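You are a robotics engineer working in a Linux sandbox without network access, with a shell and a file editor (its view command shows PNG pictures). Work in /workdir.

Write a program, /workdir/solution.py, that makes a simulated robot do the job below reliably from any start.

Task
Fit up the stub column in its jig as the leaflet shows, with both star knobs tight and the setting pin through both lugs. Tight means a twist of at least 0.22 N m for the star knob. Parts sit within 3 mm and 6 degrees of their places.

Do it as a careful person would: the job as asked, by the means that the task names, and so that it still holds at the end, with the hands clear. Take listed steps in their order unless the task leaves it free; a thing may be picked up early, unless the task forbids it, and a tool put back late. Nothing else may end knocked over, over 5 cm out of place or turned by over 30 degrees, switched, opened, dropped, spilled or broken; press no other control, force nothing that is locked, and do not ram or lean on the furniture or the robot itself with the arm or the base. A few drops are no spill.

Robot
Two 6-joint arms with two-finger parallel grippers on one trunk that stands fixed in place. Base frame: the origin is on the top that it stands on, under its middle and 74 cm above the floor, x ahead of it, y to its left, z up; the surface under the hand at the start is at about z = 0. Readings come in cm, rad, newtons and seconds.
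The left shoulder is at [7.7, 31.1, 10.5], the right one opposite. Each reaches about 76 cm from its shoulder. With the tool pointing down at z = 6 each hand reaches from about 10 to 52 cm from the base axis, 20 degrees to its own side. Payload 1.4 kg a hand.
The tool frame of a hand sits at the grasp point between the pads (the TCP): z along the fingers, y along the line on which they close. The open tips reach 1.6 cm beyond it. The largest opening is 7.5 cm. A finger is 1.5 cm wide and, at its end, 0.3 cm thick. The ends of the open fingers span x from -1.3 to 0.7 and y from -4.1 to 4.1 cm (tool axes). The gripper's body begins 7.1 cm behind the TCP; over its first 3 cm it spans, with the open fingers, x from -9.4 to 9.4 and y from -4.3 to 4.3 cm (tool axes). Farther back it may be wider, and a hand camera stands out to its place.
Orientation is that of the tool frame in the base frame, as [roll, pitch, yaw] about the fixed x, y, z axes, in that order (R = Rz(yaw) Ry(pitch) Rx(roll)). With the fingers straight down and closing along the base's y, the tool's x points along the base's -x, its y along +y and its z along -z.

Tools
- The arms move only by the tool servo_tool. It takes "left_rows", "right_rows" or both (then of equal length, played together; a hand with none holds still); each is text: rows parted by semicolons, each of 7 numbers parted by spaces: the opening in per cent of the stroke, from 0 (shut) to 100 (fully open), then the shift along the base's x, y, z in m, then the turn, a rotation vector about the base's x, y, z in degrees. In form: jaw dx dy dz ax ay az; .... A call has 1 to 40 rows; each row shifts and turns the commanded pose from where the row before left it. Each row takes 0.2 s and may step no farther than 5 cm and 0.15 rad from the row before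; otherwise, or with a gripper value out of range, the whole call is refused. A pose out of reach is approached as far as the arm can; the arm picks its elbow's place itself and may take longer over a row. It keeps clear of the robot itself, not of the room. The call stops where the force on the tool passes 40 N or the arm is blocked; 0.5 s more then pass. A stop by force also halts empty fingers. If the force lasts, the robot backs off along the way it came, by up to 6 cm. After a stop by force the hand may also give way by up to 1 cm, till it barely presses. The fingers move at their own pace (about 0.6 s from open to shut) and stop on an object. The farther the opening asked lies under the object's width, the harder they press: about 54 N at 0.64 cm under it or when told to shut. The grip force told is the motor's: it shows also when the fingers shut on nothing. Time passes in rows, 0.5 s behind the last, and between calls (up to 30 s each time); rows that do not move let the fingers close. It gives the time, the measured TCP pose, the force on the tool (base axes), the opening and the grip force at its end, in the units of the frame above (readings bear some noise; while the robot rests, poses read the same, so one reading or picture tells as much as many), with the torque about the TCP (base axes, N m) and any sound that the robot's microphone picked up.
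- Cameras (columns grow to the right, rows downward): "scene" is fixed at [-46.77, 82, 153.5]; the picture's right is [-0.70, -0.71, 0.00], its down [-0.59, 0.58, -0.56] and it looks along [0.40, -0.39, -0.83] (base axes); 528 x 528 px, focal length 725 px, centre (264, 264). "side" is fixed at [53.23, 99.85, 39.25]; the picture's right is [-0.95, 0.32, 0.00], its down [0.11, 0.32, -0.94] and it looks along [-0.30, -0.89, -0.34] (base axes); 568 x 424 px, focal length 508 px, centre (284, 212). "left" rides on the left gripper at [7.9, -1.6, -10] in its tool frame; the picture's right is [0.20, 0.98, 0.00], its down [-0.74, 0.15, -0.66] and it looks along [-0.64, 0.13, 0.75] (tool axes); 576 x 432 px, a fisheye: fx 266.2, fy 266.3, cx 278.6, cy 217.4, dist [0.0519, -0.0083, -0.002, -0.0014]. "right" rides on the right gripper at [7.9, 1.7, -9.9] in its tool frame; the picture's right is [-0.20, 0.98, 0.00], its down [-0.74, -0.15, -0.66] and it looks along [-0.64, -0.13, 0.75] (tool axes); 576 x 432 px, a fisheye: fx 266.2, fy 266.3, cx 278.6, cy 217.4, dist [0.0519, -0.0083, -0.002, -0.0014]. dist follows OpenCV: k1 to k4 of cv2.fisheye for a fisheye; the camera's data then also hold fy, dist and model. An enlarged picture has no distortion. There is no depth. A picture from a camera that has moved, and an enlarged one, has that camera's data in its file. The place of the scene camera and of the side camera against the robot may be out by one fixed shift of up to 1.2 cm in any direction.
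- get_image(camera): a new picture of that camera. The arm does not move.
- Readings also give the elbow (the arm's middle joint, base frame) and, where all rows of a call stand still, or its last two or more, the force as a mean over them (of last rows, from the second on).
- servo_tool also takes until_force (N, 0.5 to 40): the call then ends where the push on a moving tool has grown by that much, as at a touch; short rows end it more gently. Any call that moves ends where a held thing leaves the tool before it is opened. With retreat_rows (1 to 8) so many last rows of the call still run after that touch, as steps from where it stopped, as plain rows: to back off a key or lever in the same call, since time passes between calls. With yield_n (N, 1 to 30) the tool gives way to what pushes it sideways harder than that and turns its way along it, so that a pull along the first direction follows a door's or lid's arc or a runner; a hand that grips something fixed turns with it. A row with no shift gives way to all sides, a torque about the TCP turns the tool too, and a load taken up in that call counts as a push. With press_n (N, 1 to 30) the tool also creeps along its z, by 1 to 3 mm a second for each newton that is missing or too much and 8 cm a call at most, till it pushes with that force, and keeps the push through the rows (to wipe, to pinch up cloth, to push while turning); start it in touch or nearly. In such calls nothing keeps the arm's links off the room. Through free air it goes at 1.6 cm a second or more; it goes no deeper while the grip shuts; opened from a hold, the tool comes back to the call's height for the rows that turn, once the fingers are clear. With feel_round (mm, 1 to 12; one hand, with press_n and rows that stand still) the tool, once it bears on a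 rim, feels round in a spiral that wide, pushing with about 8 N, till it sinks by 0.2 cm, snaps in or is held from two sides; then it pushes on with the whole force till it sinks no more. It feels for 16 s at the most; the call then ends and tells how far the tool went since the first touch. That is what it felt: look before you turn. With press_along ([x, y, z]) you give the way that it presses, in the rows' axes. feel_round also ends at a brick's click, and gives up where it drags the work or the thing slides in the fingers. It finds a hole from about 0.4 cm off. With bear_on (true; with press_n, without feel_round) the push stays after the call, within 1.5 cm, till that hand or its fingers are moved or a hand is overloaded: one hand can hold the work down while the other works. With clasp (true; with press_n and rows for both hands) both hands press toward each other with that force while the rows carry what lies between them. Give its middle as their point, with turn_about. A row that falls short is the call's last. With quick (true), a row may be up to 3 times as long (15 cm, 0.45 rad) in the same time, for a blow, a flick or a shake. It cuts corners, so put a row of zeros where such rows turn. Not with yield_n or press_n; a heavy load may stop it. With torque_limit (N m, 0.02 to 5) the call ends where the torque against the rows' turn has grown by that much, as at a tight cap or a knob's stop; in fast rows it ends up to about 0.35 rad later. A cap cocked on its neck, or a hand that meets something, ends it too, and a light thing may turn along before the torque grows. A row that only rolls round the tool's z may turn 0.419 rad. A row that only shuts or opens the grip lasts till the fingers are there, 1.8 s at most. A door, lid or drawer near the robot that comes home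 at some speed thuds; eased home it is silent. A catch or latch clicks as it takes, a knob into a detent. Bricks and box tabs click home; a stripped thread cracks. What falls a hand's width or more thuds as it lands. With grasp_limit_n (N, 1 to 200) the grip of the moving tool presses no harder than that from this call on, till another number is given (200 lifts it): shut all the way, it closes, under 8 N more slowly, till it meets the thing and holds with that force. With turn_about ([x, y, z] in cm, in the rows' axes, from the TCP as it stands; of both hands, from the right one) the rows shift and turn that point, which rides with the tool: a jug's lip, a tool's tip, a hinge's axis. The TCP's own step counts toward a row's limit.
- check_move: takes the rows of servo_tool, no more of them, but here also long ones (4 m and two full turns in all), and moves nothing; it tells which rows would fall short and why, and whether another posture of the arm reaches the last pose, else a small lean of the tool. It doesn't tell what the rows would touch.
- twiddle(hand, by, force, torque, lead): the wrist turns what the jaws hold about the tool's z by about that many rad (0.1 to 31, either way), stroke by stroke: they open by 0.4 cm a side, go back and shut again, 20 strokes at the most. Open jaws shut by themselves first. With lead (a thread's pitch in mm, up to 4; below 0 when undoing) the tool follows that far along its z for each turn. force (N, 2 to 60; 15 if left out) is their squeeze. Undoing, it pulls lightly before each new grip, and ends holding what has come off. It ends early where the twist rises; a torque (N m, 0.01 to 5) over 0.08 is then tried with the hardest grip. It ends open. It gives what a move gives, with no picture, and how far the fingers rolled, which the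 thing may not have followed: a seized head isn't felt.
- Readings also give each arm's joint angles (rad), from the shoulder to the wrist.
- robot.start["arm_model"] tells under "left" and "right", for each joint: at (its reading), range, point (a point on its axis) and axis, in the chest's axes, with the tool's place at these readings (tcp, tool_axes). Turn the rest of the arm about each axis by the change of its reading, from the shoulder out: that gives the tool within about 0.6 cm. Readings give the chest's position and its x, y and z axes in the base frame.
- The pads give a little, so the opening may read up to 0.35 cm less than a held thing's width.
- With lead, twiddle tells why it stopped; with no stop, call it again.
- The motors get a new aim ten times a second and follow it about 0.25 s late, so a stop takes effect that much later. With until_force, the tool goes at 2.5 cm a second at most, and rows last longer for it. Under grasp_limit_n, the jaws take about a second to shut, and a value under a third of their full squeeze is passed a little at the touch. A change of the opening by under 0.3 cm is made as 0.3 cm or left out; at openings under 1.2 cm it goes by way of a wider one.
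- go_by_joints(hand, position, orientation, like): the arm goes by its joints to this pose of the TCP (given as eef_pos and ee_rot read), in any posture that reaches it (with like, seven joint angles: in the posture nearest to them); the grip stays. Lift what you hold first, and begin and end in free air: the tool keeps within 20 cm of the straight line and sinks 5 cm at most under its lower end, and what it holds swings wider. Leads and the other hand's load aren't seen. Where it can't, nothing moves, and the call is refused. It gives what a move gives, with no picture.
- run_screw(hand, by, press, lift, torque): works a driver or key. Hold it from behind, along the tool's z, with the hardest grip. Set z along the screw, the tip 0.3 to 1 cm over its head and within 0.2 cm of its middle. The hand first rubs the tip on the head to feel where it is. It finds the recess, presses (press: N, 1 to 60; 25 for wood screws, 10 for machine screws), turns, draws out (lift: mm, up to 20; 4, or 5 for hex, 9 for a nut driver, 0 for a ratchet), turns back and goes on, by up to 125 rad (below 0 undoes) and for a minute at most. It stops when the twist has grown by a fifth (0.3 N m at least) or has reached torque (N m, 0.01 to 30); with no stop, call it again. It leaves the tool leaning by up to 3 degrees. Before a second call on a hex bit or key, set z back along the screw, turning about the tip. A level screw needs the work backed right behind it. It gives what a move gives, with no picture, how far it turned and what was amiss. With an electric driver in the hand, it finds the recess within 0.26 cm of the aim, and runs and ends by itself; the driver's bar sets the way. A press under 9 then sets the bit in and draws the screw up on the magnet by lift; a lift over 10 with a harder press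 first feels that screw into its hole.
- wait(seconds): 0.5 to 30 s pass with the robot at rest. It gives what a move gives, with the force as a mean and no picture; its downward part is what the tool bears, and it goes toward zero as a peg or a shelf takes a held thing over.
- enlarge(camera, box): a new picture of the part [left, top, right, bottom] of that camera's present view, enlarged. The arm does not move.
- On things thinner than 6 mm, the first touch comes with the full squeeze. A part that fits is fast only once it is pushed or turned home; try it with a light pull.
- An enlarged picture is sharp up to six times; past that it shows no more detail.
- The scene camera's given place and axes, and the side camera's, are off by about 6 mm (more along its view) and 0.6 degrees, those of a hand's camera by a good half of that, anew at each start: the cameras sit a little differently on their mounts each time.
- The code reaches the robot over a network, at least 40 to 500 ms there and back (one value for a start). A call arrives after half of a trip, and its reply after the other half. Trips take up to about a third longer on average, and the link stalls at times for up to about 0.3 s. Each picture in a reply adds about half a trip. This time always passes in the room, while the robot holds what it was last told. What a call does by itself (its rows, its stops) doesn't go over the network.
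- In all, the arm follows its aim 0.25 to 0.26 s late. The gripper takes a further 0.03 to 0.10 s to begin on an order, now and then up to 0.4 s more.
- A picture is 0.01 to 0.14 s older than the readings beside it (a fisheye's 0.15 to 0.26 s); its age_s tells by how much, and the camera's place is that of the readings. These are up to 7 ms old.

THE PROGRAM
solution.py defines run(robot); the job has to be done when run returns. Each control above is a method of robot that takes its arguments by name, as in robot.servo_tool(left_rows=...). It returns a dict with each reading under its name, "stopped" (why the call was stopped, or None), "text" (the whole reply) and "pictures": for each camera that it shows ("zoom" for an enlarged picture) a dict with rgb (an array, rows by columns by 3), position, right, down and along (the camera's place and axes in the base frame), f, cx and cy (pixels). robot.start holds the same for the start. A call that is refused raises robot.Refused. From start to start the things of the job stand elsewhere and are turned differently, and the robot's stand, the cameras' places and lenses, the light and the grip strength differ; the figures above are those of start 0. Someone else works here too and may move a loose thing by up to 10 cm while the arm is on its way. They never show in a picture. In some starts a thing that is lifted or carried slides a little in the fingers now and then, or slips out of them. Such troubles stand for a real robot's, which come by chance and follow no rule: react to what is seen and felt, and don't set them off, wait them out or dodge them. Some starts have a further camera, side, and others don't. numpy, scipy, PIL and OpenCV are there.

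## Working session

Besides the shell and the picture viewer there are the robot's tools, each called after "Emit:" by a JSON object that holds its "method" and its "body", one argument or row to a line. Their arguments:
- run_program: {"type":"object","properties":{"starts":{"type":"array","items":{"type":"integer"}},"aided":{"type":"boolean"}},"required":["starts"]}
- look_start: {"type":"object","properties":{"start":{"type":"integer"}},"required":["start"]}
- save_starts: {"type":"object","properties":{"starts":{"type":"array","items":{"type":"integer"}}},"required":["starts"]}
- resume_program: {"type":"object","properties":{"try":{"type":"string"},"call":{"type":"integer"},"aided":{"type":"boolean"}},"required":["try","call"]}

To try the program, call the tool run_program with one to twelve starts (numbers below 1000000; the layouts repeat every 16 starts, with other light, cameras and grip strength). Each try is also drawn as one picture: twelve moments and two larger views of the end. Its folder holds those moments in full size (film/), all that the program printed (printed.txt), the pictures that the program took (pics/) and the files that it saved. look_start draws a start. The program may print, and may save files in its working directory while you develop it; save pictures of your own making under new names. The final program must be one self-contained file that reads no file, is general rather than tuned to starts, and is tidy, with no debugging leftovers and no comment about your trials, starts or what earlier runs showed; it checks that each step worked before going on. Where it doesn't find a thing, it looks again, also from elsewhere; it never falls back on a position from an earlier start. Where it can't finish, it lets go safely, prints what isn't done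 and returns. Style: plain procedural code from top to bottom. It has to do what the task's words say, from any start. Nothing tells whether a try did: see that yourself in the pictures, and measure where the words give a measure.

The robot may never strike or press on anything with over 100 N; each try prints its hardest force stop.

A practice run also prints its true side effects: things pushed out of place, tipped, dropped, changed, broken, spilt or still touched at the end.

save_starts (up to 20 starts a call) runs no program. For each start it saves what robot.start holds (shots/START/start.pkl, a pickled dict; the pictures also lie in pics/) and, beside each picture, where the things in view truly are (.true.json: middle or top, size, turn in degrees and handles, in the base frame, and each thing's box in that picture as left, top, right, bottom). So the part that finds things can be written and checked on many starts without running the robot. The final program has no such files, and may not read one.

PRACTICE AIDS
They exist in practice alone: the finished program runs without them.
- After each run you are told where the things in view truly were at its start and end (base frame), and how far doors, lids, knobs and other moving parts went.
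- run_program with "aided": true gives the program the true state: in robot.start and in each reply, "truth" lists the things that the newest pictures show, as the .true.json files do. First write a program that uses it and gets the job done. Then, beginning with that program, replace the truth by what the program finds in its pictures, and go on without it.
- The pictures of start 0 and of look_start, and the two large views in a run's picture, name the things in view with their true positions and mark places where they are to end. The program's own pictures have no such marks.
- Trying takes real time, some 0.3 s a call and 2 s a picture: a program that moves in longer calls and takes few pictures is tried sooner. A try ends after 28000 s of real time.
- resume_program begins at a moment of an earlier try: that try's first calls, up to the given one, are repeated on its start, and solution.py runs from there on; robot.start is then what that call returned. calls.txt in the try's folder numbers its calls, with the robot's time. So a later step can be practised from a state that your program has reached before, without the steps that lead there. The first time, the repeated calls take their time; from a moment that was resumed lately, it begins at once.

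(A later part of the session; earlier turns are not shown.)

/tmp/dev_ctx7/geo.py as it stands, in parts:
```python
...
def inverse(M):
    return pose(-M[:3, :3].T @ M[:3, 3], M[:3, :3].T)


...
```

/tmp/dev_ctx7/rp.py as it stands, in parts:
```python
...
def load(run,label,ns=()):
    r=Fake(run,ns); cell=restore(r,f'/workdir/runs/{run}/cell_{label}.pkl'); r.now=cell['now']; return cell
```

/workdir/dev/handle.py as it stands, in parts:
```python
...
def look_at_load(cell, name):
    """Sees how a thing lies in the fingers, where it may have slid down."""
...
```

```bash
cd /workdir/dev; sed -n 1,360p handle.py
```

```text
from plan import *

# ---------------------------------------------------------------- close looks

LOOSE = doubt(0.6, 0.6, yaw=3)
SEATED = doubt(0.04, 0.04, 0.01, 0.3, 0.3, 0.6)
UNSEATED = doubt(0.2, 0.2, 0.2, 3, 3, 3)
GRIPPED = doubt(0.06, 0.04, 0.06, 0.7, 1, 0.7)
SLIPPED = doubt(0.5, 0.05, 0.5, 2, 10, 2)


def in_own_frame(at, root):
    """A doubt about the parent's origin and axes, as it is in the frame of a child at that pose."""
    back = at[:3, :3].T
    return np.block([[back, back @ np.cross(at[:3, 3], np.eye(3))], [np.zeros((3, 3)), back]]) @ root


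def stretched(root, way):
    """A doubt that also allows a shift of about this size and direction."""
    along = np.r_[way, 0, 0, 0]
    return np.linalg.cholesky(root @ root.T + np.outer(along, along))


def corners_of(things, name):
    return apply(placed(things, name), things[name]['mesh']['edges'][:, 0])


def put(things, name, parent, at, homed=True):
    """Notes where a thing is. A home is a pose that it keeps to, so that the errors of many looks do not add up."""
    things[name].update(parent=parent, at=at, home=at if homed else None)


def attach(things, name, parent):
    put(things, name, parent, inverse(placed(things, parent)) @ placed(things, name), False)


def home_of(n):
    return n['at'] if n.get('home') is None else n['home']


def loosen(n, root):
    """Frees a node about its home, beginning from where it stands."""
    n.update(at=home_of(n), root=root, u=np.linalg.lstsq(root, to_twist(inverse(home_of(n)) @ n['at']), rcond=None)[0])


def turn_tabs(scene, picture):
    """Turns the post by a right angle, or end for end, if its tabs show better that way."""
    poses, scores = [local(scene['post']) @ end @ turn('z', a) for end in (np.eye(4), shift(z=10) @ turn('x', 180)) for a in (0, 90)], []
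    for M in poses:
        seen = outline(dict(scene, post=dict(scene['post'], at=M, root=None)), picture, 'camera', 3)
        rows = (seen['owner'] == 'post') & (seen['own'][:, 2] > 10.1) & (M[2, 2] > -0.7)
        offsets, strengths = edges_near(picture, seen['pixels'][rows], seen['normals'][rows], 3) if rows.any() else np.zeros((2, 1, 1))
        scores.append((strengths * np.exp(-0.25 * offsets ** 2)).max(1).sum() / (len(offsets) + 8))
    note('post tabs', np.array(scores))
    scene['post'].update(at=poses[np.argmax(np.add(scores, (0.05, 0, -0.05, -0.05)))], u=np.zeros(6))


def merit(n):
    return n['matched'] - 0.4 * n['expected']


def second_try(scene, views, name, root, judged):
    """Searches afresh for one node of a fit; gives the scene that shows the judged node better."""
    second = {key: dict(n) for key, n in scene.items()}
    second[name].update(root=root, u=np.zeros(6))
    if len(views) > 1 and second[name]['parent'] not in SIDE:
        search(second, name, *views[0])
        fit(second, views[:1], (3, 2))
        second[name].update(at=local(second[name]), root=root / 3, u=np.zeros(6))
    search(second, name, *views[-1], blurs=(12, 7, 4, 2) if len(views) > 1 else (6, 4, 2, 1), count=1000)
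    second[name].update(at=local(second[name]), root=root, u=np.zeros(6))
    fit(second, views, (6, 4, 2), 6)
    note('AGAIN', name, judged, share(scene[judged]), share(second[judged]), merit(scene[judged]), merit(second[judged]))
    return second if merit(second[judged]) > merit(scene[judged]) + 0.025 * scene[judged]['expected'] else scene


def levelled(M, before):
    """The pose M of a thing that has only slid and turned on the bench since it stood as before."""
    return flat(*M[:2, 3], before[2, 3], yaw_of(M @ inverse(before))) @ pose(rotation=before[:3, :3])


def surroundings(cell, hand, anchor, unsure):
    """The nodes that a look fits: what the hand holds and what stands with the anchor. Other things near by only hide."""
    things, near = cell['things'], {}
    for name in things:
        top = lineage(things, name)[-1]
        if name == anchor == other(hand):
            near[name] = dict(things[name], mesh=fingers_mesh(cell['now'][name + '_grip_width']))
        elif top in (hand, anchor) and name != hand:
            near[name] = dict(things[name], at=things[name]['at'] if top == hand or name in unsure else home_of(things[name]), root=None)
        elif top not in SIDE and np.linalg.norm(things[top]['at'][:2, 3] - things[hand]['at'][:2, 3]) < 22:
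            near[name] = dict(things[name], root=None, traced=False)
    return near


def look(cell, hand, focus, points=None, unsure=None, rough=False):
    """Fits the hand, its load and what stands with the focus to new pictures; gives the share of the focus's edges
    that were found, or None where it is out of sight. An enlarged picture is added round the points, if there are any."""
    views = [(wide_picture(cell, hand), 'camera')]
    things, arm, tool, unsure = cell['things'], cell[hand], tool_now(cell, hand), unsure or {}
    anchor = lineage(things, focus)[-1]
    near = surroundings(cell, hand, anchor, unsure)
    held = [name for name in near if near[name]['parent'] == hand]
    scene = scene_of(cell, hand, tool, cell['now'][hand + '_grip_width'], near, doubt(0.3, 0.3, 0.3, 0.7, 0.7, 0.7))
    if anchor in (*SIDE, 'jig'):
        lost, wide = hand, doubt(0.7, 0.7, 0.5, 1, 1, 1.5)
    else:
        lost, wide = anchor, doubt(1, 1, 0.5, yaw={'knob': 15, 'holder': 2, 'rest': 2}.get(kind_of(anchor), 5))
        scene[lost]['root'] = LOOSE
    if rough and anchor != hand:
        scene[lost]['root'] = wide
        search(scene, lost, *views[0])
    fit(scene, views, (7, 4))
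    for name in near:
        if near[name]['traced'] and near[name]['parent']:
            loosen(scene[name], in_own_frame(near[name]['at'], GRIPPED) if name in held else unsure.get(name, SEATED))
    fit(scene, views, (3, 2))
    if points is not None:
        points = apply(placed(scene, focus) @ inverse(placed(things, focus)), points)
        views.append((close_picture(cell, hand, apply(inverse(placed(scene, 'camera')), points)), 'camera'))
        fit(scene, views, (9, 5, 3, 2), 6)
        if focus == 'post' and near['post']['parent'] in (None, 'jig'):
            turn_tabs(scene, views[1][0])
    judged = focus if focus not in unsure or focus == anchor else near[focus]['parent']
    if anchor != hand and scene[judged]['expected'] > 40 and share(scene[judged]) < 0.55:
        scene = second_try(scene, views, lost, wide, judged)
    for name, root in unsure.items():
        if name != anchor and scene[name]['expected'] > 40 and (name in held or share(scene[name]) < 0.66):
            scene = second_try(scene, views, name, root, name)
    for name in held:
        if scene[name]['expected'] > 40 and share(scene[name]) < 0.62:
            scene = second_try(scene, views, name, in_own_frame(near[name]['at'], SLIPPED), name)
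    note('look', snap(scene, views, focus), focus, ' '.join(f"{n[:3]}{n[-1]}={share(scene[n]):.2f}/{scene[n]['expected']:.0f}" for n in near if n in (focus, anchor, *held, *unsure)),
         'hand', np.array(step_between(tool, placed(scene, hand))) * (1, 1, 1, 57.3, 57.3, 57.3))
    found = {name: local(scene[name]) for name in near if share(scene[name]) > 0.38}
    if any(name not in held for name in found):
        found[anchor] = levelled(local(scene[anchor]), things[anchor]['at'])
        things[hand]['at'] = found[anchor] @ inverse(local(scene[anchor])) @ placed(scene, hand)
        arm['drift'] = np.eye(4)
        arm['drift'] = from_twist(step_between(tool_now(cell, hand), things[hand]['at']))
    for name, at in found.items():
        if name == focus or name in held:
            note('   moved', name, to_twist(inverse(things[name]['at']) @ at) * (1, 1, 1, 57.3, 57.3, 57.3), (local(scene[name]) - at)[2, 3])
        things[name]['at'] = at
        if name in held and np.linalg.norm(np.linalg.solve(GRIPPED, to_twist(at @ inverse(home_of(things[name]))))) > 4:
            note('SLID', name, to_twist(at @ inverse(home_of(things[name]))) * (1, 1, 1, 57.3, 57.3, 57.3))
            things[name]['home'] = at
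    return share(scene[focus]) if scene[focus]['expected'] > 25 else None


def still_held(cell, name):
    thing = cell['things'][name]
    return thing['parent'] in SIDE and abs(cell['now'][thing['parent'] + '_grip_width'] - thing['grip']['width']) < 0.35


def look_at_load(cell, name):
    """Sees how a thing lies in the fingers, where it may have slid down."""
    things = cell['things']
    hand, corners = things[name]['parent'], corners_of(things, name)
    sliding = in_own_frame(things[name]['at'], stretched(2 * GRIPPED, things[hand]['at'][2, :3] * (0.9, 0, 0.9)))
    found = look(cell, hand, name, np.vstack([corners, corners - (0, 0, 2)]), {name: sliding})
    if not still_held(cell, name) or found is not None and found < 0.38:
        raise Trouble(f'the {name} is not in the fingers')


def inspect(cell, name, unsure=None, sides=None):
    """Goes to look at a thing from near by; gives the share of its edges that were found."""
    hand = view(cell, corners_of(cell['things'], name).mean(0), 21, sides=sides)
    if hand is None:
        return 0.0
    look(cell, hand, lineage(cell['things'], name)[-1], rough=True)
    return look(cell, hand, name, corners_of(cell['things'], name), unsure or {name: UNSEATED}) or 0.0


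def seek(cell, name):
    """Finds a thing that may not be where it was: it, or the tray under it, may have been moved."""
    things = cell['things']
    if things[name]['parent'] not in SIDE and inspect(cell, name) > 0.45:
        return
    moved = things[name]['parent'] if things[name]['parent'] in LOADS else name
    x, y, _ = placed(things, moved)[:3, 3]
    for part in [part for part in things if moved in lineage(things, part)]:
        del things[part]
    cell['unseen'], first = [block(x, y, 30, 30, 0, 11)], len(cell['views'])
    for dx, dy in ((0, 0), (-10, 0), (5, 14), (5, -14), (14, 0), (-12, 18), (-12, -18)):
        if view(cell, (x + dx, y + dy, 0), 32) and locate(cell, moved, cell['views'][first:]):
            cell['unseen'] = []
            if moved == 'post':
                inspect(cell, 'post')
            return
    raise Trouble(f'the {name} was not found')


# ---------------------------------------------------------------- picking up

def hover(cell, hand, tools):
    """Goes through free air to the first of these poses that the arm takes with ease, or else to the last."""
    balls, blocks = load_balls(cell, hand), obstacles(cell, hand)
    choices = [joints_for(cell[hand], tool) for tool in tools]
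    easy = (q for q in choices if leeway(cell[hand], q) > 0.05 and clearance(cell, hand, q, balls, blocks)[0] > 0.9)
    travel(cell, hand, next(easy, choices[-1]))


def reach_for(cell, name, hand, g, way, unsure=None, place=None):
    """Brings the open fingers round a thing, or round the place where it should be, by sight."""
    things = cell['things']
    place = place or things[name]

    def tool(out):
        return where(cell, place) @ way['alike'] @ g['tool'] @ out

    def seen(rough):
        found = look(cell, hand, name, corners_of(things, name), unsure, rough)
        if found is not None and found < 0.38:
            raise Trouble(f'the {name} is not where it was')

    park(cell, other(hand))
    cell[hand]['jaw'] = g['opening']
    hover(cell, hand, [shift(z=more) @ tool(way['exit']) for more in (2.5, 1.2, 0)])
    seen(True)
    if not ways_at(cell, name, place, {0: (hand, dict(g, slack=0.15))}, [way['alike']]):
        raise Trouble(f'the {name} cannot be taken that way')
    for out, within in ((way['exit'], 0.2), (np.eye(4), 0.12)):
        for tries in range(4):
            far, turned = miss(cell, hand, tool(out))
            note('  miss', far, turned)
            if far < within * (1 + tries / 2) and turned < 1.5 + tries / 2:
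                break
            if far > 2 and tries > 1:
                raise Trouble(f'the {hand} hand does not get to the {name}')
            if far > 0.8 or turned > 4:
                glide(cell, hand, tool(out))
            settle(cell, hand, tool(out), within)
            seen(False)
        else:
            if miss(cell, hand, tool(out))[0] > 0.5:
                raise Trouble(f'the {hand} hand does not get to the {name}')


def grasp(cell, name, hand, g, way):
    """Shuts the fingers on a thing and sees how it lies between them."""
    things = cell['things']
    width = open_to(cell, hand, 0)
    note('  shut', width)
    if abs(width - g['width']) > 0.3:
        raise Trouble(f'the {name} was not gripped')
    things[name].update(at=things[name]['at'] @ way['alike'], home=None, grip=g)
    look(cell, hand, name, corners_of(things, name), {name: doubt(0.05, 0.1, 0.02, 1, 0.5, 1.5)})
    off = to_twist(inverse(things[hand]['at']) @ placed(things, name) @ g['tool'])
    note('  gripped', off * (1, 1, 1, 57.3, 57.3, 57.3))
    put(things, name, hand, from_twist(off * (1, 0, 1, 0, 1, 0)) @ inverse(g['tool']))


def pick(cell, name, plan):
    """Takes a thing by the planned grip and lifts it clear."""
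    things, hand, g = cell['things'], plan['hand'], plan['grip']
    note('PICK', name, hand, 'lean', g['lean'], 'cost', plan['cost'], 't', cell['now']['time'])
    place = dict(things[name])
    reach_for(cell, name, hand, g, plan['from'])
    grasp(cell, name, hand, g, plan['from'])
    clear = lifted(kind_of(name), place, placed(things, name), 0.5) @ inverse(things[name]['at'])
    if name != 'pin' or place['parent'] != 'head':
        rise(cell, hand, 1.2, 5)
    glide(cell, hand, clear, 0.7)
    settle(cell, hand, clear, 0.5, tries=2)
    look_at_load(cell, name)


# ---------------------------------------------------------------- setting down
# For each kind: how far over its place it first meets something, how it is tilted to go in, and what is looked at.

MEETS = {'sole': 1.7, 'strap': 2.0, 'knob': 1.05, 'post': 0.6, 'gusset': 0.56, 'head': 0.6, 'lug': 0.56}
TILTS = {'post': (0.0, 2.5, 2.5, 1.5, 1.5), 'gusset': (-0.56, 0.9, 0.3, 4, 3), 'head': (0.0, 2.5, 1.0, 3, 2), 'lug': (-0.56, 1.1, 0.3, 4, 3)}
SIGHT = {'sole': (5.5, 5.5, 2.5), 'strap': (3.5, 1.5, 3), 'knob': (2.2, 2.2, 3.5), 'post': (5, 5, 3), 'gusset': (3, 2.5, 4),
         'head': (4.7, 2.8, 1.5), 'lug': (3, 2.5, 4), 'pin': (5, 2.5, 2)}


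def goal_of(cell, plan):
    return where(cell, plan['place']) @ plan['to']['alike']


def off_goal(cell, name, plan):
    """The twist from the planned pose to the held thing."""
    return to_twist(inverse(goal_of(cell, plan)) @ placed(cell['things'], name))


def holding_at(cell, name, plan, M):
    """The tool pose that holds the thing at M from its planned pose."""
    return goal_of(cell, plan) @ M @ inverse(cell['things'][name]['at'])


def look_at_place(cell, name, plan, rough=False):
    """Looks at the held thing and at the place that it goes to."""
    if not still_held(cell, name):
        raise Trouble(f'the {name} slipped out')
    x, y, z = SIGHT[kind_of(name)]
    points = apply(goal_of(cell, plan), list(itertools.product((-x, x), (-y, y), (-0.5, z))))
    base = plan['place']['parent']
    for afresh in (rough, True):
        found = look(cell, plan['hand'], base or name, None if rough and base else points, rough=afresh)
        if found is None or found > 0.3:
            return
    raise Trouble(f'the {base or name} was not seen')


def carry(cell, name, plan):
    """Takes the held thing through free air to just short of its place; where the post will hide it, it is looked at first."""
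    M, back = goal_of(cell, plan), inverse(cell['things'][name]['at'])
    if kind_of(name) == 'gusset' and plan['place']['parent'] == 'sole' and back[0, 0] < 0:
        hover(cell, plan['hand'], [M @ shift(1.5, y, z) @ back for z in (6.5, 5) for y in (6, -6, 4.5, -4.5)] + [lifted('gusset', plan['place'], M) @ back])
        look_at_load(cell, name)
        back = inverse(cell['things'][name]['at'])
    hover(cell, plan['hand'], [lifted(kind_of(name), plan['place'], M, more) @ back for more in (2, 1, 0)])
    look_at_place(cell, name, plan, rough=True)
    look_at_load(cell, name)
    ways = ways_at(cell, name, plan['place'], {0: present_hold(cell, name)}, [plan['to']['alike']])
    if not ways:
        raise Trouble(f'the {name} has shifted too far in the fingers')
    plan['to'] = ways[0]


def line_up(cell, name, plan, M, within, point=(0, 0, 0)):
    """Brings the held thing, by sight, to M from its planned pose."""
    hand, things = plan['hand'], cell['things']
    if miss(cell, hand, holding_at(cell, name, plan, M))[0] > 0.8:
        glide(cell, hand, holding_at(cell, name, plan, M), 0.7)
    for _ in range(4):
        settle(cell, hand, holding_at(cell, name, plan, M), 0.7 * within, apply(things[name]['at'], point))
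        look_at_place(cell, name, plan)
        far, turned = miss(cell, hand, holding_at(cell, name, plan, M), apply(things[name]['at'], point))
        note('  lined', far, turned, off_goal(cell, name, plan) * (1, 1, 1, 57.3, 57.3, 57.3))
        if far < within and turned < 0.9:
            return
        if far > 1.2:
            break
    if far > within + 0.45:
        raise Trouble(f'something holds the {name} up')


def tilted(key, level):
    return shift(*key[:3]) @ shift(z=level) @ turn('xy', key[3:]) @ shift(z=-level)


def lead(cell, name, plan, keys, level=0.0):
    """Leads the held thing through poses, each x, y, z, roll and pitch about a point at that level."""
    keys = np.array(keys, float)
    path = np.vstack([np.linspace(a, b, 4 + int(2 * np.abs(b - a)[:3].max()), endpoint=False) for a, b in zip(keys, keys[1:])] + [keys[-1]])
    return sweep(cell, plan['hand'], [holding_at(cell, name, plan, tilted(key, level)) for key in path])


def seat(cell, name, plan, attempt):
    """One try at setting the held thing into its place. A close fit goes in tilted: its lowest corner is set
    inside the hole and drawn into the hole's corner, and the thing is righted as it sinks."""
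    kind, hand = kind_of(name), plan['hand']
    meets = MEETS[kind]
    if kind in TILTS:
        level, length, width, roll, pitch = TILTS[kind]
        a, b = 1 if kind == 'gusset' else (-1) ** (attempt // 2), (-1) ** attempt
        x, y, dip = -0.1 * a, -0.13 * b, length * sine(pitch) + width * sine(roll)
        keys = [(x, y, meets + dip + 0.25, -roll * b, pitch * a), (x, y, meets + dip - 0.3, -roll * b, pitch * a),
```

```bash
cd /workdir/dev; sed -n 361,700p handle.py; cat full.py devtools.py rp.py t4.py why.py G A S
```

```text
                (0.45 * a, 0.5 * b, meets + dip - 0.5, -roll * b, pitch * a), (0.05 * a, 0.05 * b, -0.3, 0, 0)]
    else:
        level, keys = 0.0, [(0, 0, meets + 0.3, 0, 0), (0, 0, -0.3, 0, 0)]
    if attempt:
        look_at_load(cell, name)
    line_up(cell, name, plan, tilted(keys[0], level), 0.12, (0, 0, level))
    lead(cell, name, plan, keys, level)
    note('  seat', attempt, off_goal(cell, name, plan) * (1, 1, 1, 57.3, 57.3, 57.3), cell['now'][hand + '_wrist_force'])
    depth = 0.3
    if off_goal(cell, name, plan)[2] > 0.15:
        depth = 0.7
        stir = [(0.35 * a, 0.35 * b, -0.6, b, -a) for a, b in ((1, 0), (0, 1), (-1, 0), (0, -1))]
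        lead(cell, name, plan, [(0, 0, -0.3, 0, 0)] + stir + [(0, 0, -0.7, 0, 0)], level)
    look_at_place(cell, name, plan)
    seated = off_goal(cell, name, plan)[2] < 0.4 * min(meets, 1)
    note('  seat seen', off_goal(cell, name, plan) * (1, 1, 1, 57.3, 57.3, 57.3))
    rise(cell, hand, depth - 0.15 if seated else depth + meets + 0.5)
    return seated


def stand(cell, name, plan):
    """Lowers the held thing till the bench stops it."""
    hand = plan['hand']
    line_up(cell, name, plan, shift(z=2 if name == 'sole' else 1.2), 0.25)
    top = tool_now(cell, hand)[2, 3]
    for depth in np.arange(0.6, 4, 0.3):
        rise(cell, hand, -0.3 if depth > 0.7 else -0.6)
        lag = depth - top + tool_now(cell, hand)[2, 3]
        note('  stand', depth, lag, off_goal(cell, name, plan) * (1, 1, 1, 57.3, 57.3, 57.3))
        if lag > 0.45 and depth - lag > 0.3:
            rise(cell, hand, 0.2)
            return
    raise Trouble(f'the {name} did not meet the bench')


def let_go(cell, name, plan, short=np.eye(4)):
    """Opens the fingers, draws them away and makes sure that the thing is seen in its place."""
    things, hand, place = cell['things'], plan['hand'], plan['place']
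    at = place['at'] @ plan['to']['alike'] @ short
    away = placed(things, place['parent']) @ at @ inverse(things[name]['at']) @ plan['to']['exit']
    open_to(cell, hand, plan['grip']['opening'])
    put(things, name, place['parent'], at, place['parent'] and 'strokes' not in place)
    glide(cell, hand, away, 0.7)
    slack = np.inf if not place['parent'] else 2.5 if 'strokes' in place or name == 'pin' else 1
    found = look(cell, hand, name, corners_of(things, name), {name: UNSEATED}, rough=not place['parent'])
    for again in (True, False):
        off = to_twist(inverse(at) @ things[name]['at'])
        note('IN PLACE', name, found, off * (1, 1, 1, 57.3, 57.3, 57.3))
        if (found or 0) > 0.45 and np.linalg.norm(off / (0.35, 0.35, 0.25, 0.07, 0.07, 0.07)) < slack:
            return
        if again:
            found = inspect(cell, name, sides=sides_of(things, name))
    raise Trouble(f'the {name} is not in its place')


def sides_of(things, name):
    """The directions from which a thing's two broad sides are seen, well from above."""
    return np.array([(0, a * 0.7, 0.7) for a in BOTH]) @ turn('z', yaw_of(placed(things, name)))[:3, :3].T


# ---------------------------------------------------------------- the knobs

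ON_STUD = doubt(0.03, 0.03, 0.15, 0.3, 0.3, 6)


def twist(cell, hand, axis, degrees, **options):
    """Turns the tool clockwise, as seen from above, about an upright axis through this point."""
    tool, about = tool_now(cell, hand), pose(axis)
    return sweep(cell, hand, [about @ turn('z', -a) @ inverse(about) @ tool for a in degrees * eased(int(abs(degrees) / 5) + 3)], **options)


def start_thread(cell, name, plan):
    """Sets the knob on its stud and turns it under a light push until a pull no longer lifts it."""
    hand, axis, stroke = plan['hand'], goal_of(cell, plan)[:3, 3], plan['to']['stroke']
    for _ in range(6):
        line_up(cell, name, plan, shift(z=MEETS['knob'] + 0.3), 0.1)
        rise(cell, hand, -1.1)
        twist(cell, hand, axis, stroke)
        low = tool_now(cell, hand)[2, 3]
        rise(cell, hand, 1.5)
        note('  thread', off_goal(cell, name, plan), tool_now(cell, hand)[2, 3] - low)
        if tool_now(cell, hand)[2, 3] - low < 0.27 and off_goal(cell, name, plan)[2] < 1.2:
            rise(cell, hand, -0.8)
            plan['to']['alike'] = plan['to']['alike'] @ turn('z', -stroke)
            return
        rise(cell, hand, 0.8)
        twist(cell, hand, axis, -stroke)
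    raise Trouble(f'the {name} did not take its thread')


def tighten(cell, hand, axis):
    """Turns on by small steps until the twist is about twice the one asked; tells whether it got there."""
    for _ in range(8):
        twist(cell, hand, axis, 3)
        note('  torque', cell['now'][hand + '_moment'][2], yaw_of(tool_now(cell, hand)))
        if cell['now'][hand + '_moment'][2] > 0.52:
            twist(cell, hand, axis, -1.5)
            return True
    return False


def run_down(cell, name, goal, hand, g, way):
    """Runs a knob down its stud stroke by stroke and tightens it."""
    things, start = cell['things'], where(cell, goal) @ way['alike']
    axis, g = start[:3, 3], dict(g, opening=STROKE)

    def new_grip():
        """Takes the knob's first pair of hollows after the stroke's start; gives how far after it they lie."""
        knob = placed(things, name)
        late = (yaw_of(start) - yaw_of(knob) + 12) % 60 - 12
        put(things, name, 'jig', inverse(placed(things, 'jig')) @ flat(*axis[:2], knob[2, 3], yaw_of(start) - late), False)
        return max(late, 0)

    late = new_grip()
    reach_for(cell, name, hand, g, dict(way, alike=np.eye(4)), {name: ON_STUD})
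    for _ in range(50):
        height = placed(things, name)[2, 3] - axis[2]
        width = open_to(cell, hand, 0)
        attach(things, name, hand)
        stopped = twist(cell, hand, axis, way['stroke'] - late, torque_limit=0.3)
        note('  stroke', way['stroke'] - late, height, width, cell['now'][hand + '_moment'], stopped)
        tight = stopped and height < 0.3 and tighten(cell, hand, axis)
        away, yaw = tool_now(cell, hand) @ way['exit'], yaw_of(placed(things, name))
        late = new_grip()
        open_to(cell, hand, STROKE)
        if tight:
            glide(cell, hand, away)
            return
        twist(cell, hand, axis, wrap(yaw - yaw_of(placed(things, name)) + 90) - 90)
        settle(cell, hand, placed(things, name) @ g['tool'], 0.3)
        if (look(cell, hand, name, unsure={name: ON_STUD}, rough=True) or 0) < 0.35:
            raise Trouble(f'the {name} is not seen on its stud')
        settle(cell, hand, placed(things, name) @ g['tool'], 0.15)
    raise Trouble(f'the {name} does not come tight')


def screw_down(cell, name, goal):
    """Tightens a knob that sits on its thread, with the hand that does it best."""
    holds = holds_of(GRIPS['knob'])
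    ways = ways_at(cell, name, dict(goal, strokes=(180, 120, 60)), holds)
    for k in 2 * sorted(ways, key=lambda k: ways[k]['cost'])[:2]:
        note('SCREW', name, holds[k][0], holds[k][1]['lean'], ways[k]['stroke'], ways[k]['cost'])
        try:
            run_down(cell, name, goal, *holds[k], ways[k])
            return
        except Trouble as trouble:
            note('TROUBLE', trouble)
            back_off(cell, holds[k][0], STROKE)
            attach(cell['things'], name, 'jig')
    raise Trouble(f'the {name} is not tight')


# ---------------------------------------------------------------- the pin

ENTERED = -1.9
LUGS = ('lug 1', 'lug 2')
ASKEW = {'pin': doubt(0.5, 0.06, 0.06, 0, 1.5, 1.5), **{lug: doubt(0.04, 0.04, 0.05, 7, 0.5, 1) for lug in LUGS}}
PINCHES = [grip('lug', (0, 0, 3.55 + toe(a)), 0, a, 0.6, 0.9, abs(a - 20) / 30) for a in (-15, 0, 15, 30, 42, 52, 60, 68)]
PUSHES = [grip('pin', (-5.6, side * (0.7 * sine(a) - 0.3), -1.7), 90 * side, a, 0, 0, abs(a - 20) / 30)
          for a in (-15, 0, 15, 30, 42, 52, 60, 68) for side in BOTH]


def thread_pin(cell, name, plan):
    """Leads the pin through the near lug and just into the far one; farther on, a lifted lug could lock on it.
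    In the hole it is kept rather low, and steered only gently."""
    def holes():
        return [apply(inverse(goal_of(cell, plan)) @ placed(cell['things'], lug), (0, 0, 2.6)) for lug in LUGS]

    near = int(holes()[1][0] < 0)
    line_up(cell, name, plan, shift(-7.6, *holes()[near][1:]), 0.15, (4, 0, 0))
    for reach in np.linspace(-7.1, ENTERED, 10):
        aim = np.r_[reach, holes()[near][1:] - 0.1 * (reach > -5.5) * plan['to']['alike'][2, 1:3], 0, 0, 0]
        limit = np.array([9, 0.06, 0.06, 0.007, 0.007, 0.007]) * (1 if reach > -6 else 9)
        off = off_goal(cell, name, plan)
        glide(cell, plan['hand'], holding_at(cell, name, plan, from_twist(off + np.clip(aim - off, -limit, limit))), 0.3)
        look_at_place(cell, name, plan)
        note('  pin', reach, off_goal(cell, name, plan) * (1, 1, 1, 57.3, 57.3, 57.3), holes()[near])


def touch(cell, name, place, grips, alikes):
    """Brings the handier hand's fingers to a thing in the column, by one of these grips."""
    holds = holds_of(grips)
    ways = ways_at(cell, name, place, holds, alikes)
    if not ways:
        raise Trouble(f'no hand gets to the {name}')
    k = min(ways, key=lambda k: ways[k]['cost'])
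    note('TOUCH', name, holds[k][0], holds[k][1]['lean'], ways[k]['cost'])
    reach_for(cell, name, *holds[k], ways[k], ASKEW, place)
    return *holds[k], ways[k]


def right_lug(cell, name):
    """Stands a leaning lug up between the fingers, without gripping it."""
    place = GOALS['lug'][int(cell['things'][name]['at'][1, 3] > 0)]
    hand, g, way = touch(cell, name, place, PINCHES, ALIKE['lug'])
    open_to(cell, hand, 0.9)
    open_to(cell, hand, g['opening'])
    put(cell['things'], name, 'head', place['at'])
    glide(cell, hand, tool_now(cell, hand) @ way['exit'], 0.7)


def push_pin(cell):
    """Slides the pin toward the middle with the side of the shut fingers. The strokes are short and rising,
    as the lugs lock on a pin whose end is pressed down."""
    things, pin = cell['things'], cell['things']['pin']
    middle = GOALS['pin'][0]['at'] @ turn('z', 180 * (pin['at'][1, 3] > 0))
    short, slack = abs(pin['at'][1, 3]), 0.9
    hand, g, way = touch(cell, 'pin', station('head', middle @ shift(-short), endwise=1), PUSHES, [np.eye(4)])

    def fingers(x, z):
        return placed(things, 'head') @ middle @ shift(x, 0, z) @ g['tool']

    for _ in range(5):
        step = min(short, 0.8)
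        glide(cell, hand, fingers(step - short + slack, 1.1), 0.45)
        note('  finger', to_twist(inverse(placed(things, 'head') @ middle) @ tool_now(cell, hand) @ inverse(g['tool'])))
        glide(cell, hand, fingers(-short - 0.2, 1.1), 0.45)
        put(things, 'pin', 'head', middle @ shift(0.8 * step - short))
        look(cell, hand, 'pin', corners_of(things, 'pin'), ASKEW)
        gain = short + apply(inverse(middle), pin['at'][:3, 3])[0]
        short, slack = short - gain, min(slack + 0.7 * np.clip(step - gain, -0.3, 0.3), 1.15)
        note('  push', step, gain, short, slack, leans_of(things))
        put(things, 'pin', 'head', middle @ shift(-short))
        if short < 0.12 or max(leans_of(things).values()) > 3.5:
            break
        glide(cell, hand, fingers(-short, 0), 0.45)
        settle(cell, hand, fingers(-short, 0), 0.2, tries=3)
    glide(cell, hand, tool_now(cell, hand) @ way['exit'], 0.7)


def leans_of(things):
    return {lug: abs(np.degrees(things[lug]['at'][1, 2])) for lug in LUGS}


def true_up(cell):
    """Sees to it that both lugs stand upright and that the pin is in the middle."""
    things = cell['things']
    for _ in range(10):
        found = inspect(cell, 'pin', ASKEW, sides_of(things, 'pin'))
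        leans = leans_of(things)
        note('TRUE', found, leans, things['pin']['at'][:3, 3])
        if found < 0.45:
            continue
        if max(leans.values()) > 3.5:
            right_lug(cell, max(leans, key=leans.get))
        elif abs(things['pin']['at'][1, 3]) > 0.16:
            push_pin(cell)
        else:
            return
    raise Trouble('the pin is not seen in the middle of two upright lugs')


# ---------------------------------------------------------------- the job

def back_off(cell, hand, opening):
    """Opens a hand and draws it up and back."""
    open_to(cell, hand, opening)
    glide(cell, hand, shift(z=2.5) @ tool_now(cell, hand) @ shift(z=-2.5))


def recover(cell, name, plan):
    """Gets clear after a mishap, and finds the thing again unless it is still in the fingers."""
    hand, place = plan['hand'], plan['place']
    if not still_held(cell, name):
        back_off(cell, hand, plan['grip']['opening'])
        seek(cell, name)
    elif np.linalg.norm(off_goal(cell, name, plan)[:3]) < 8:
        glide(cell, hand, lifted(kind_of(name), place, goal_of(cell, plan), 0.5) @ inverse(cell['things'][name]['at']), 0.7)


def bring(cell, name, goal, stops):
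    """Gets a thing to its goal from wherever it is, and begins afresh after a mishap."""
    for _ in range(12):
        plan = choose(cell, name, goal, stops)
        if plan['cost'] == np.inf:
            raise Trouble(f'no hand can bring the {name} to its place')
        place = plan['place']
        try:
            if not still_held(cell, name):
                pick(cell, name, plan)
            carry(cell, name, plan)
            cell['plan'] = plan, name
            checkpoint(cell, 'carried ' + name)
            if place['parent'] is None:
                stand(cell, name, plan)
            elif 'strokes' in place:
                start_thread(cell, name, plan)
            elif name == 'pin':
                thread_pin(cell, name, plan)
            elif not any(seat(cell, name, plan, attempt) for attempt in range(5)):
                raise Trouble(f'the {name} did not go into its place')
            let_go(cell, name, plan, shift(ENTERED * (name == 'pin'), 0, 0.95 * ('strokes' in place)))
            note('DONE', name, 't', cell['now']['time'])
            if place is goal:
                return
        except Trouble as trouble:
            note('TROUBLE', trouble, cell['now']['stopped'], cell['now']['text'][-300:] if cell['now']['stopped'] else '')
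            cell['plan'] = plan, name
            checkpoint(cell, f"trouble {len(cell['failures'])}")
            cell['failures'].append((name, plan['hand'], plan['grip']['lean']))
            recover(cell, name, plan)
    raise Trouble(f'the {name} could not be brought to its place')


def fit_up(cell):
    """Does the leaflet's steps in their order; among like parts, the hardest place comes first."""
    for kind, goals in GOALS.items():
        goals = [goal for k, goal in enumerate(goals) if (kind, k) not in cell['done'].values()]
        while goals:
            names = [name for name in cell['things'] if kind_of(name) == kind and name not in cell['done']]
            if kind == 'post':
                seek(cell, 'post')
            costs = [{name: choose(cell, name, goal)['cost'] for name in names} for goal in goals]
            k = int(np.argmax([min(cost.values()) for cost in costs]))
            goal, costs = goals.pop(k), costs[k]
            stops = goals if kind == 'gusset' else []
            if min(costs.values()) > 9:
                costs = {name: choose(cell, name, goal, stops)['cost'] for name in names}
            name = min(costs, key=costs.get)
            bring(cell, name, goal, stops)
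            if kind == 'knob':
                screw_down(cell, name, goal)
            cell['done'][name] = kind, [g is goal for g in GOALS[kind]].index(True)
            checkpoint(cell, name)
    true_up(cell)
    for hand in SIDE:
        park(cell, hand)
import os; os.environ["OPENBLAS_NUM_THREADS"]="1"
import sys; sys.path.insert(0,'/workdir/dev')
from handle import *
from devtools import *
import traceback
def run(robot):
    cell=new_cell(Counted(robot))
    try:
        survey(cell)
        checkpoint(cell,'survey')
        fit_up(cell)
    except Exception as e:
        note(traceback.format_exc()); checkpoint(cell,'fail'); print('FAIL',repr(e))
# dev only: call counting, checkpoints, overlays
import pickle, copy, os, glob, cv2, numpy as np
class Counted:
    def __init__(self, robot, calls=0):
        self._r, self.calls, self.start, self.Refused = robot, calls, robot.start, robot.Refused
    def __getattr__(self, name):
        f = getattr(self._r, name)
        def call(**kw):
            self.calls += 1
            return f(**kw)
        return call
def slim(picture):
    return {k: v for k, v in picture.items() if k not in ('gradients', 'maps')}
def checkpoint(cell, label):
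    c = {k: v for k, v in cell.items() if k != 'robot'}
    c['views'] = [dict({k: v for k, v in s.items() if k != 'colours'}, picture=slim(s['picture'])) for s in cell['views']]
    c['now'] = {k: v for k, v in cell['now'].items() if k != 'pictures'}
    c['calls'] = cell['robot'].calls
    pickle.dump(c, open(f'cell_{label}.pkl'.replace(' ', ''), 'wb'))
    with open('log.txt', 'a') as f: print('== checkpoint', label, 'call', c['calls'], 'time', cell['now']['time'], file=f)
def restore(robot, path):
    cell = pickle.load(open(path, 'rb'))
    cell['robot'] = Counted(robot, cell['calls'])
    from parts import MESH
    for n, t in cell['things'].items():
        if t['mesh'] is not None: t['mesh'] = MESH[n.split()[0]]
    from plan import GOALS, ALIKE, inverse
    for n, (kind, k) in cell['done'].items():
        t = cell['things'][n]
        if kind != 'knob' and 'home' not in t:
            t['home'] = min((GOALS[kind][k]['at'] @ a for a in ALIKE[kind]), key=lambda M: np.abs(M - t['at']).sum())
    return cell
# offline replay: Fake(run, [call numbers]) hands out stored pictures
import json,glob
from handle import *
from devtools import restore
def pic(run,n):
    calls=[int(l.split()[0]) for l in open(f'/workdir/runs/{run}/calls.txt') if 'get_image' in l or 'enlarge' in l]
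    fs=sorted((f for f in glob.glob(f'/workdir/runs/{run}/pics/*.png') if '/000_' not in f),key=lambda f:int(f.split('/')[-1].split('_')[0]))
    f=fs[calls.index(n)]; d=json.load(open(f[:-4]+'.json'))
    d['rgb']=cv2.imread(f)[:,:,::-1].copy(); return d
class Fake:
    start=None; Refused=Exception
    def __init__(s,run,ns): s.run,s.ns=run,list(ns)
    def wait(s,seconds): return s.now
    def get_image(s,camera): return {'pictures':{camera:pic(s.run,s.ns.pop(0))}}
    def enlarge(s,camera,box): return {'pictures':{'zoom':pic(s.run,s.ns.pop(0))}}
def load(run,label,ns=()):
    r=Fake(run,ns); cell=restore(r,f'/workdir/runs/{run}/cell_{label}.pkl'); r.now=cell['now']; return cell
from plan import *
import json,glob,sys
JP={0:(32,15),1:(32,-1),2:(32,24),3:(32,25),4:(27,5),5:(32,15),6:(30.4,4.5),7:(31.4,5),8:(32,15),9:(32,15),10:(32,5),11:(33,25),12:(31,-5.5),13:(39.8,15.6),14:(32,15),15:(32,15)}
def layout(i):
    class R: start=pickle.load(open(f'/workdir/shots/{i}/start.pkl','rb'))
    cell=new_cell(R); cell['unseen']=[]; cell['bench']=((GROUND[...,0]>0)&(GROUND[...,0]<70)&(abs(GROUND[...,1])<55)).astype(np.uint8)
    th={}
    for f in glob.glob(f'/workdir/shots/{i}/pics/*.true.json'):
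        for t in json.load(open(f))['things']: th[(t['name'],tuple(t['centre']))]=t
    L=lambda n:[flat(*t['centre'][:2],0,t['yaw']) for t in th.values() if t['name']==n]
    T=cell['things']; J=flat(*JP[i],0,-45 if i==13 else 0); T.update(group(cell,'jig',J))
    T.update(group(cell,'rest',L('plate rest')[0]))
    T.update(group(cell,'holder',L('setting pin')[0]@turn('z',90)@shift(-4.25,5.5)))
    T.update(group(cell,'leaflet',flat(43,-13,0,-6) if i==12 else J@shift(22,0)))
    T.update(group(cell,'post',L('square post')[0]))
    for k in(0,1): T.update(group(cell,f'strap {k+1}',L('clamp strap')[k])); T.update(group(cell,f'knob {k+1}',L('star knob')[k]))
    for h in SIDE: cell[h]['offsets']=np.array([0,0,0,float(os.environ.get('J4',0)),0,float(os.environ.get('J6',0))])
    return cell
def play(cell,upto=None):
    T=cell['things']; out=[]
    for kind,goals in GOALS.items():
        if kind==upto: break
        names=[n for n in T if kind_of(n)==kind]; goals=list(goals)
        while goals:
            k=int(np.argmax([min(choose(cell,n,g)['cost'] for n in names) for g in goals])); goal=goals.pop(k)
            stops=goals if kind=='gusset' else []
            p,n=min(((choose(cell,n,goal),n) for n in names),key=lambda e:e[0]['cost'])
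            if p['cost']>9: p,n=min(((choose(cell,n,goal,stops),n) for n in names),key=lambda e:e[0]['cost'])
            names.remove(n); s=''
            for leg in range(3):
                if p['cost']==np.inf: s+='FAIL'; break
                s+=f"{p['hand'][0]}{p['grip']['lean']}{'/%d'%p['to']['stroke'] if p['to']['stroke'] else ''}({p['cost']:.0f})"
                if p['place'] is goal: break
                T[n].update(p['place']); s+='>' if p['place']['parent'] else '_'; p=choose(cell,n,goal,stops)
            T[n].update(parent=goal['parent'],at=goal['at']); out.append(kind[:2]+':'+s)
    return out
if __name__=='__main__':
  for i in (map(int,sys.argv[1:]) if sys.argv[1:] else range(16)):
    t0=time.time(); print(i,' '.join(play(layout(i))),f'{time.time()-t0:.0f}s',flush=True)
from t4 import *
import arm
def why(cell,name,place,hands=SIDE):
    kind=kind_of(name); blocks=obstacles(cell,without=[name])
    for hand in hands:
        for g in GRIPS[kind]:
            rows=[]
            for alike,out in itertools.product([a@k for a in ALIKE[kind] for k in [np.eye(4)]+g['skews']],g['exits']):
                M=where(cell,place)@alike; tools=[M@g['tool'],lifted(kind,place,M)@g['tool'],M@g['tool']@out]
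                q=[joints_for(cell[hand],t) for t in tools]
                if any(a is None for a in q): rows.append((-9,'far')); continue
                q=np.array(q); qq=np.vstack([q,q-cell[hand]['offsets']]); r=np.minimum(qq-LOWEST,HIGHEST-qq).min(0)
                b=hand_balls(hand,g['opening'])
                if r.min()<0.03: rows.append((r.min()-1,f'J{r.argmin()+1} {r.min():.2f}')); continue
                gap,berth=(clearance(cell,hand,q,b[m],blocks).min() for m in (b[:,3]==0,b[:,3]>0))
                rows.append((min(gap,berth-.45,r.min()*5),f'J{r.argmin()+1} {r.min():.2f} gap {gap:.2f} berth {berth:.2f} yaw {yaw_of(alike):.0f}'))
            best=max(rows)
            if best[0]>-1.5: print('  ',hand,g['lean'],round(yaw_of(g['tool']@DOWN)),best[1])
if __name__=='__main__':
    for arg in sys.argv[1:]:
        i,kind=arg.split(':'); cell=layout(int(i)); play(cell,kind); name=[n for n in cell['things'] if kind_of(n)==kind]
        
        for n in name:
            if min([w['cost'] for w in ways_at(cell,n,cell['things'][n],dict(enumerate(itertools.product(SIDE,GRIPS[kind])))).values()]+[99])>5: print(arg,'start',n); why(cell,n,cell['things'][n])
        for k,goal in enumerate(GOALS[kind]):
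            if min(choose(cell,n,goal)['cost'] for n in name)>9: print(arg,' goal',k); why(cell,name[0],goal)
#!/bin/bash
# G run [n]: brief log
grep -v "moved\|^look\|  miss\|  shut\|lined\|jig view\|^mount\|checkpoint\|^  File\|^    \|^$" /workdir/runs/$1/log.txt | tail -${2:-200} | cut -c1-${3:-130}
#!/usr/bin/env python
# A glob...: seat attempts per part
import sys,glob,re
for d in sorted(sum((glob.glob('/workdir/runs/'+a+'*') for a in sys.argv[1:]),[])):
    out=[];cur=None
    for l in open(d+'/log.txt'):
        if l.startswith('PICK'):
            m=re.match(r'PICK (\w+) ?(\d?) (\w+) lean (-?\d+)',l); cur=[m[1][:2]+m[2]+m[3][0]+m[4],0,'']; out.append(cur)
        elif cur and re.match(r'  seat \d',l): cur[1]+=1
        elif cur and l.startswith('  stand') and '_' not in cur[2]: cur[2]+='_'
        elif cur and l.startswith('TROUBLE'): cur[2]+='!'
        elif cur and l.startswith('SLID'): cur[2]+='~'
        elif cur and l.startswith('STOP') and 'torque' not in l and 'twist' not in l: cur[2]+='#'
        elif cur and l.startswith('TOUCH'): cur[2]+='t'
    print(d[-12:].split('start')[1],' '.join(f"{a}{':%d'%n if n>1 else ''}{s}" for a,n,s in out))
#!/usr/bin/env python
# S run:k run:wk ... (run sticks) -> /tmp/a.png ; tiles 432 px, 4 a row
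import sys,glob,cv2,numpy as np
d=sorted(glob.glob('/workdir/runs/*'))[-1]; ims=[]
for k in sys.argv[1:]:
    if ':' in k: r,k=k.split(':'); d=sorted(glob.glob('/workdir/runs/*start'+r) or glob.glob('/workdir/runs/'+r+'*'))[-1]
    fs=sorted(glob.glob(d+'/snaps/*.jpg')); n=int(k.lstrip('w')); im=cv2.imread(fs[n-1 if n>0 else n])
    im=im[:,:576] if k[0]=='w' else im[:,-576:]
    ims.append(cv2.resize(cv2.dilate(im,np.ones((1,1))),(460,460),interpolation=cv2.INTER_AREA))
while len(ims)>3 and len(ims)%3: ims.append(0*ims[0])
im=np.vstack([np.hstack(ims[i:i+3]) for i in range(0,len(ims),3)])
cv2.imwrite('/tmp/a.png',(255*(im/255.)**0.75).astype(np.uint8))
```

```bash
mkdir -p /tmp/w && cd /tmp/w && rm -rf log.txt snaps && cat > /tmp/w/r1.py <<'E'
import os; os.environ["OPENBLAS_NUM_THREADS"]="1"
import sys; sys.path.insert(0,'/workdir/dev')
from rp import *
c=load('033_start129','trouble1',[1022,1023])
print({n:(t['parent']) for n,t in c['things'].items()})
t0=time.time()
try: look_at_load(c,'gusset 4')
except Trouble as e: print(e)
print(time.time()-t0)
c=load('033_start131','carriedgusset3',[1018,1019])
T=c['things']; n='gusset 3'
T[n]['at']=inverse(T[n]['grip']['tool']); T[n]['home']=T[n]['at']
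try: look_at_load(c,n)
except Trouble as e: print(e)
E
python r1.py; cat log.txt
```

```text
{'left': None, 'right': None, 'jig': None, 'rest': None, 'sole': 'jig', 'head': 'rest', 'holder': None, 'gusset 1': 'holder', 'gusset 2': 'holder', 'gusset 3': 'holder', 'gusset 4': 'right', 'lug 1': 'holder', 'lug 2': 'holder', 'pin': 'holder', 'leaflet': None, 'post': 'sole', 'strap 1': 'jig', 'knob 1': 'jig', 'knob 2': 'jig', 'strap 2': 'jig'}
0.37209296226501465
AGAIN gusset 4 gusset 4 0.75 0.79 67.39 81.1
look 1 gusset 4 gus4=0.79/209 hand [0. 0. 0. 0. 0. 0.]
   moved gusset 4 [ 0.13  0.   -0.35 -0.09 -0.45 -0.42] 0.0
SLID gusset 4 [ 0.29 -0.01  0.14 -0.11  0.63 -0.65]
AGAIN gusset 3 gusset 3 0.47 0.43 14.5 5.45
AGAIN gusset 3 gusset 3 0.47 0.64 14.5 26.28
look 2 gusset 3 gus3=0.64/108 hand [0. 0. 0. 0. 0. 0.]
   moved gusset 3 [-0.4   0.12  0.7   0.52 -5.37 -5.32] 0.0
SLID gusset 3 [-1.04 -0.07  0.04  4.13  5.37  3.39]
```

```bash
cd /tmp/w && python -c "
import cv2,numpy as np
a=cv2.imread('snaps/001.jpg');b=cv2.imread('snaps/002.jpg')
im=np.vstack([a,b]); cv2.imwrite('/tmp/a.png',(255*(im/255.)**0.75).astype(np.uint8))"
```

```text
(no output)
```

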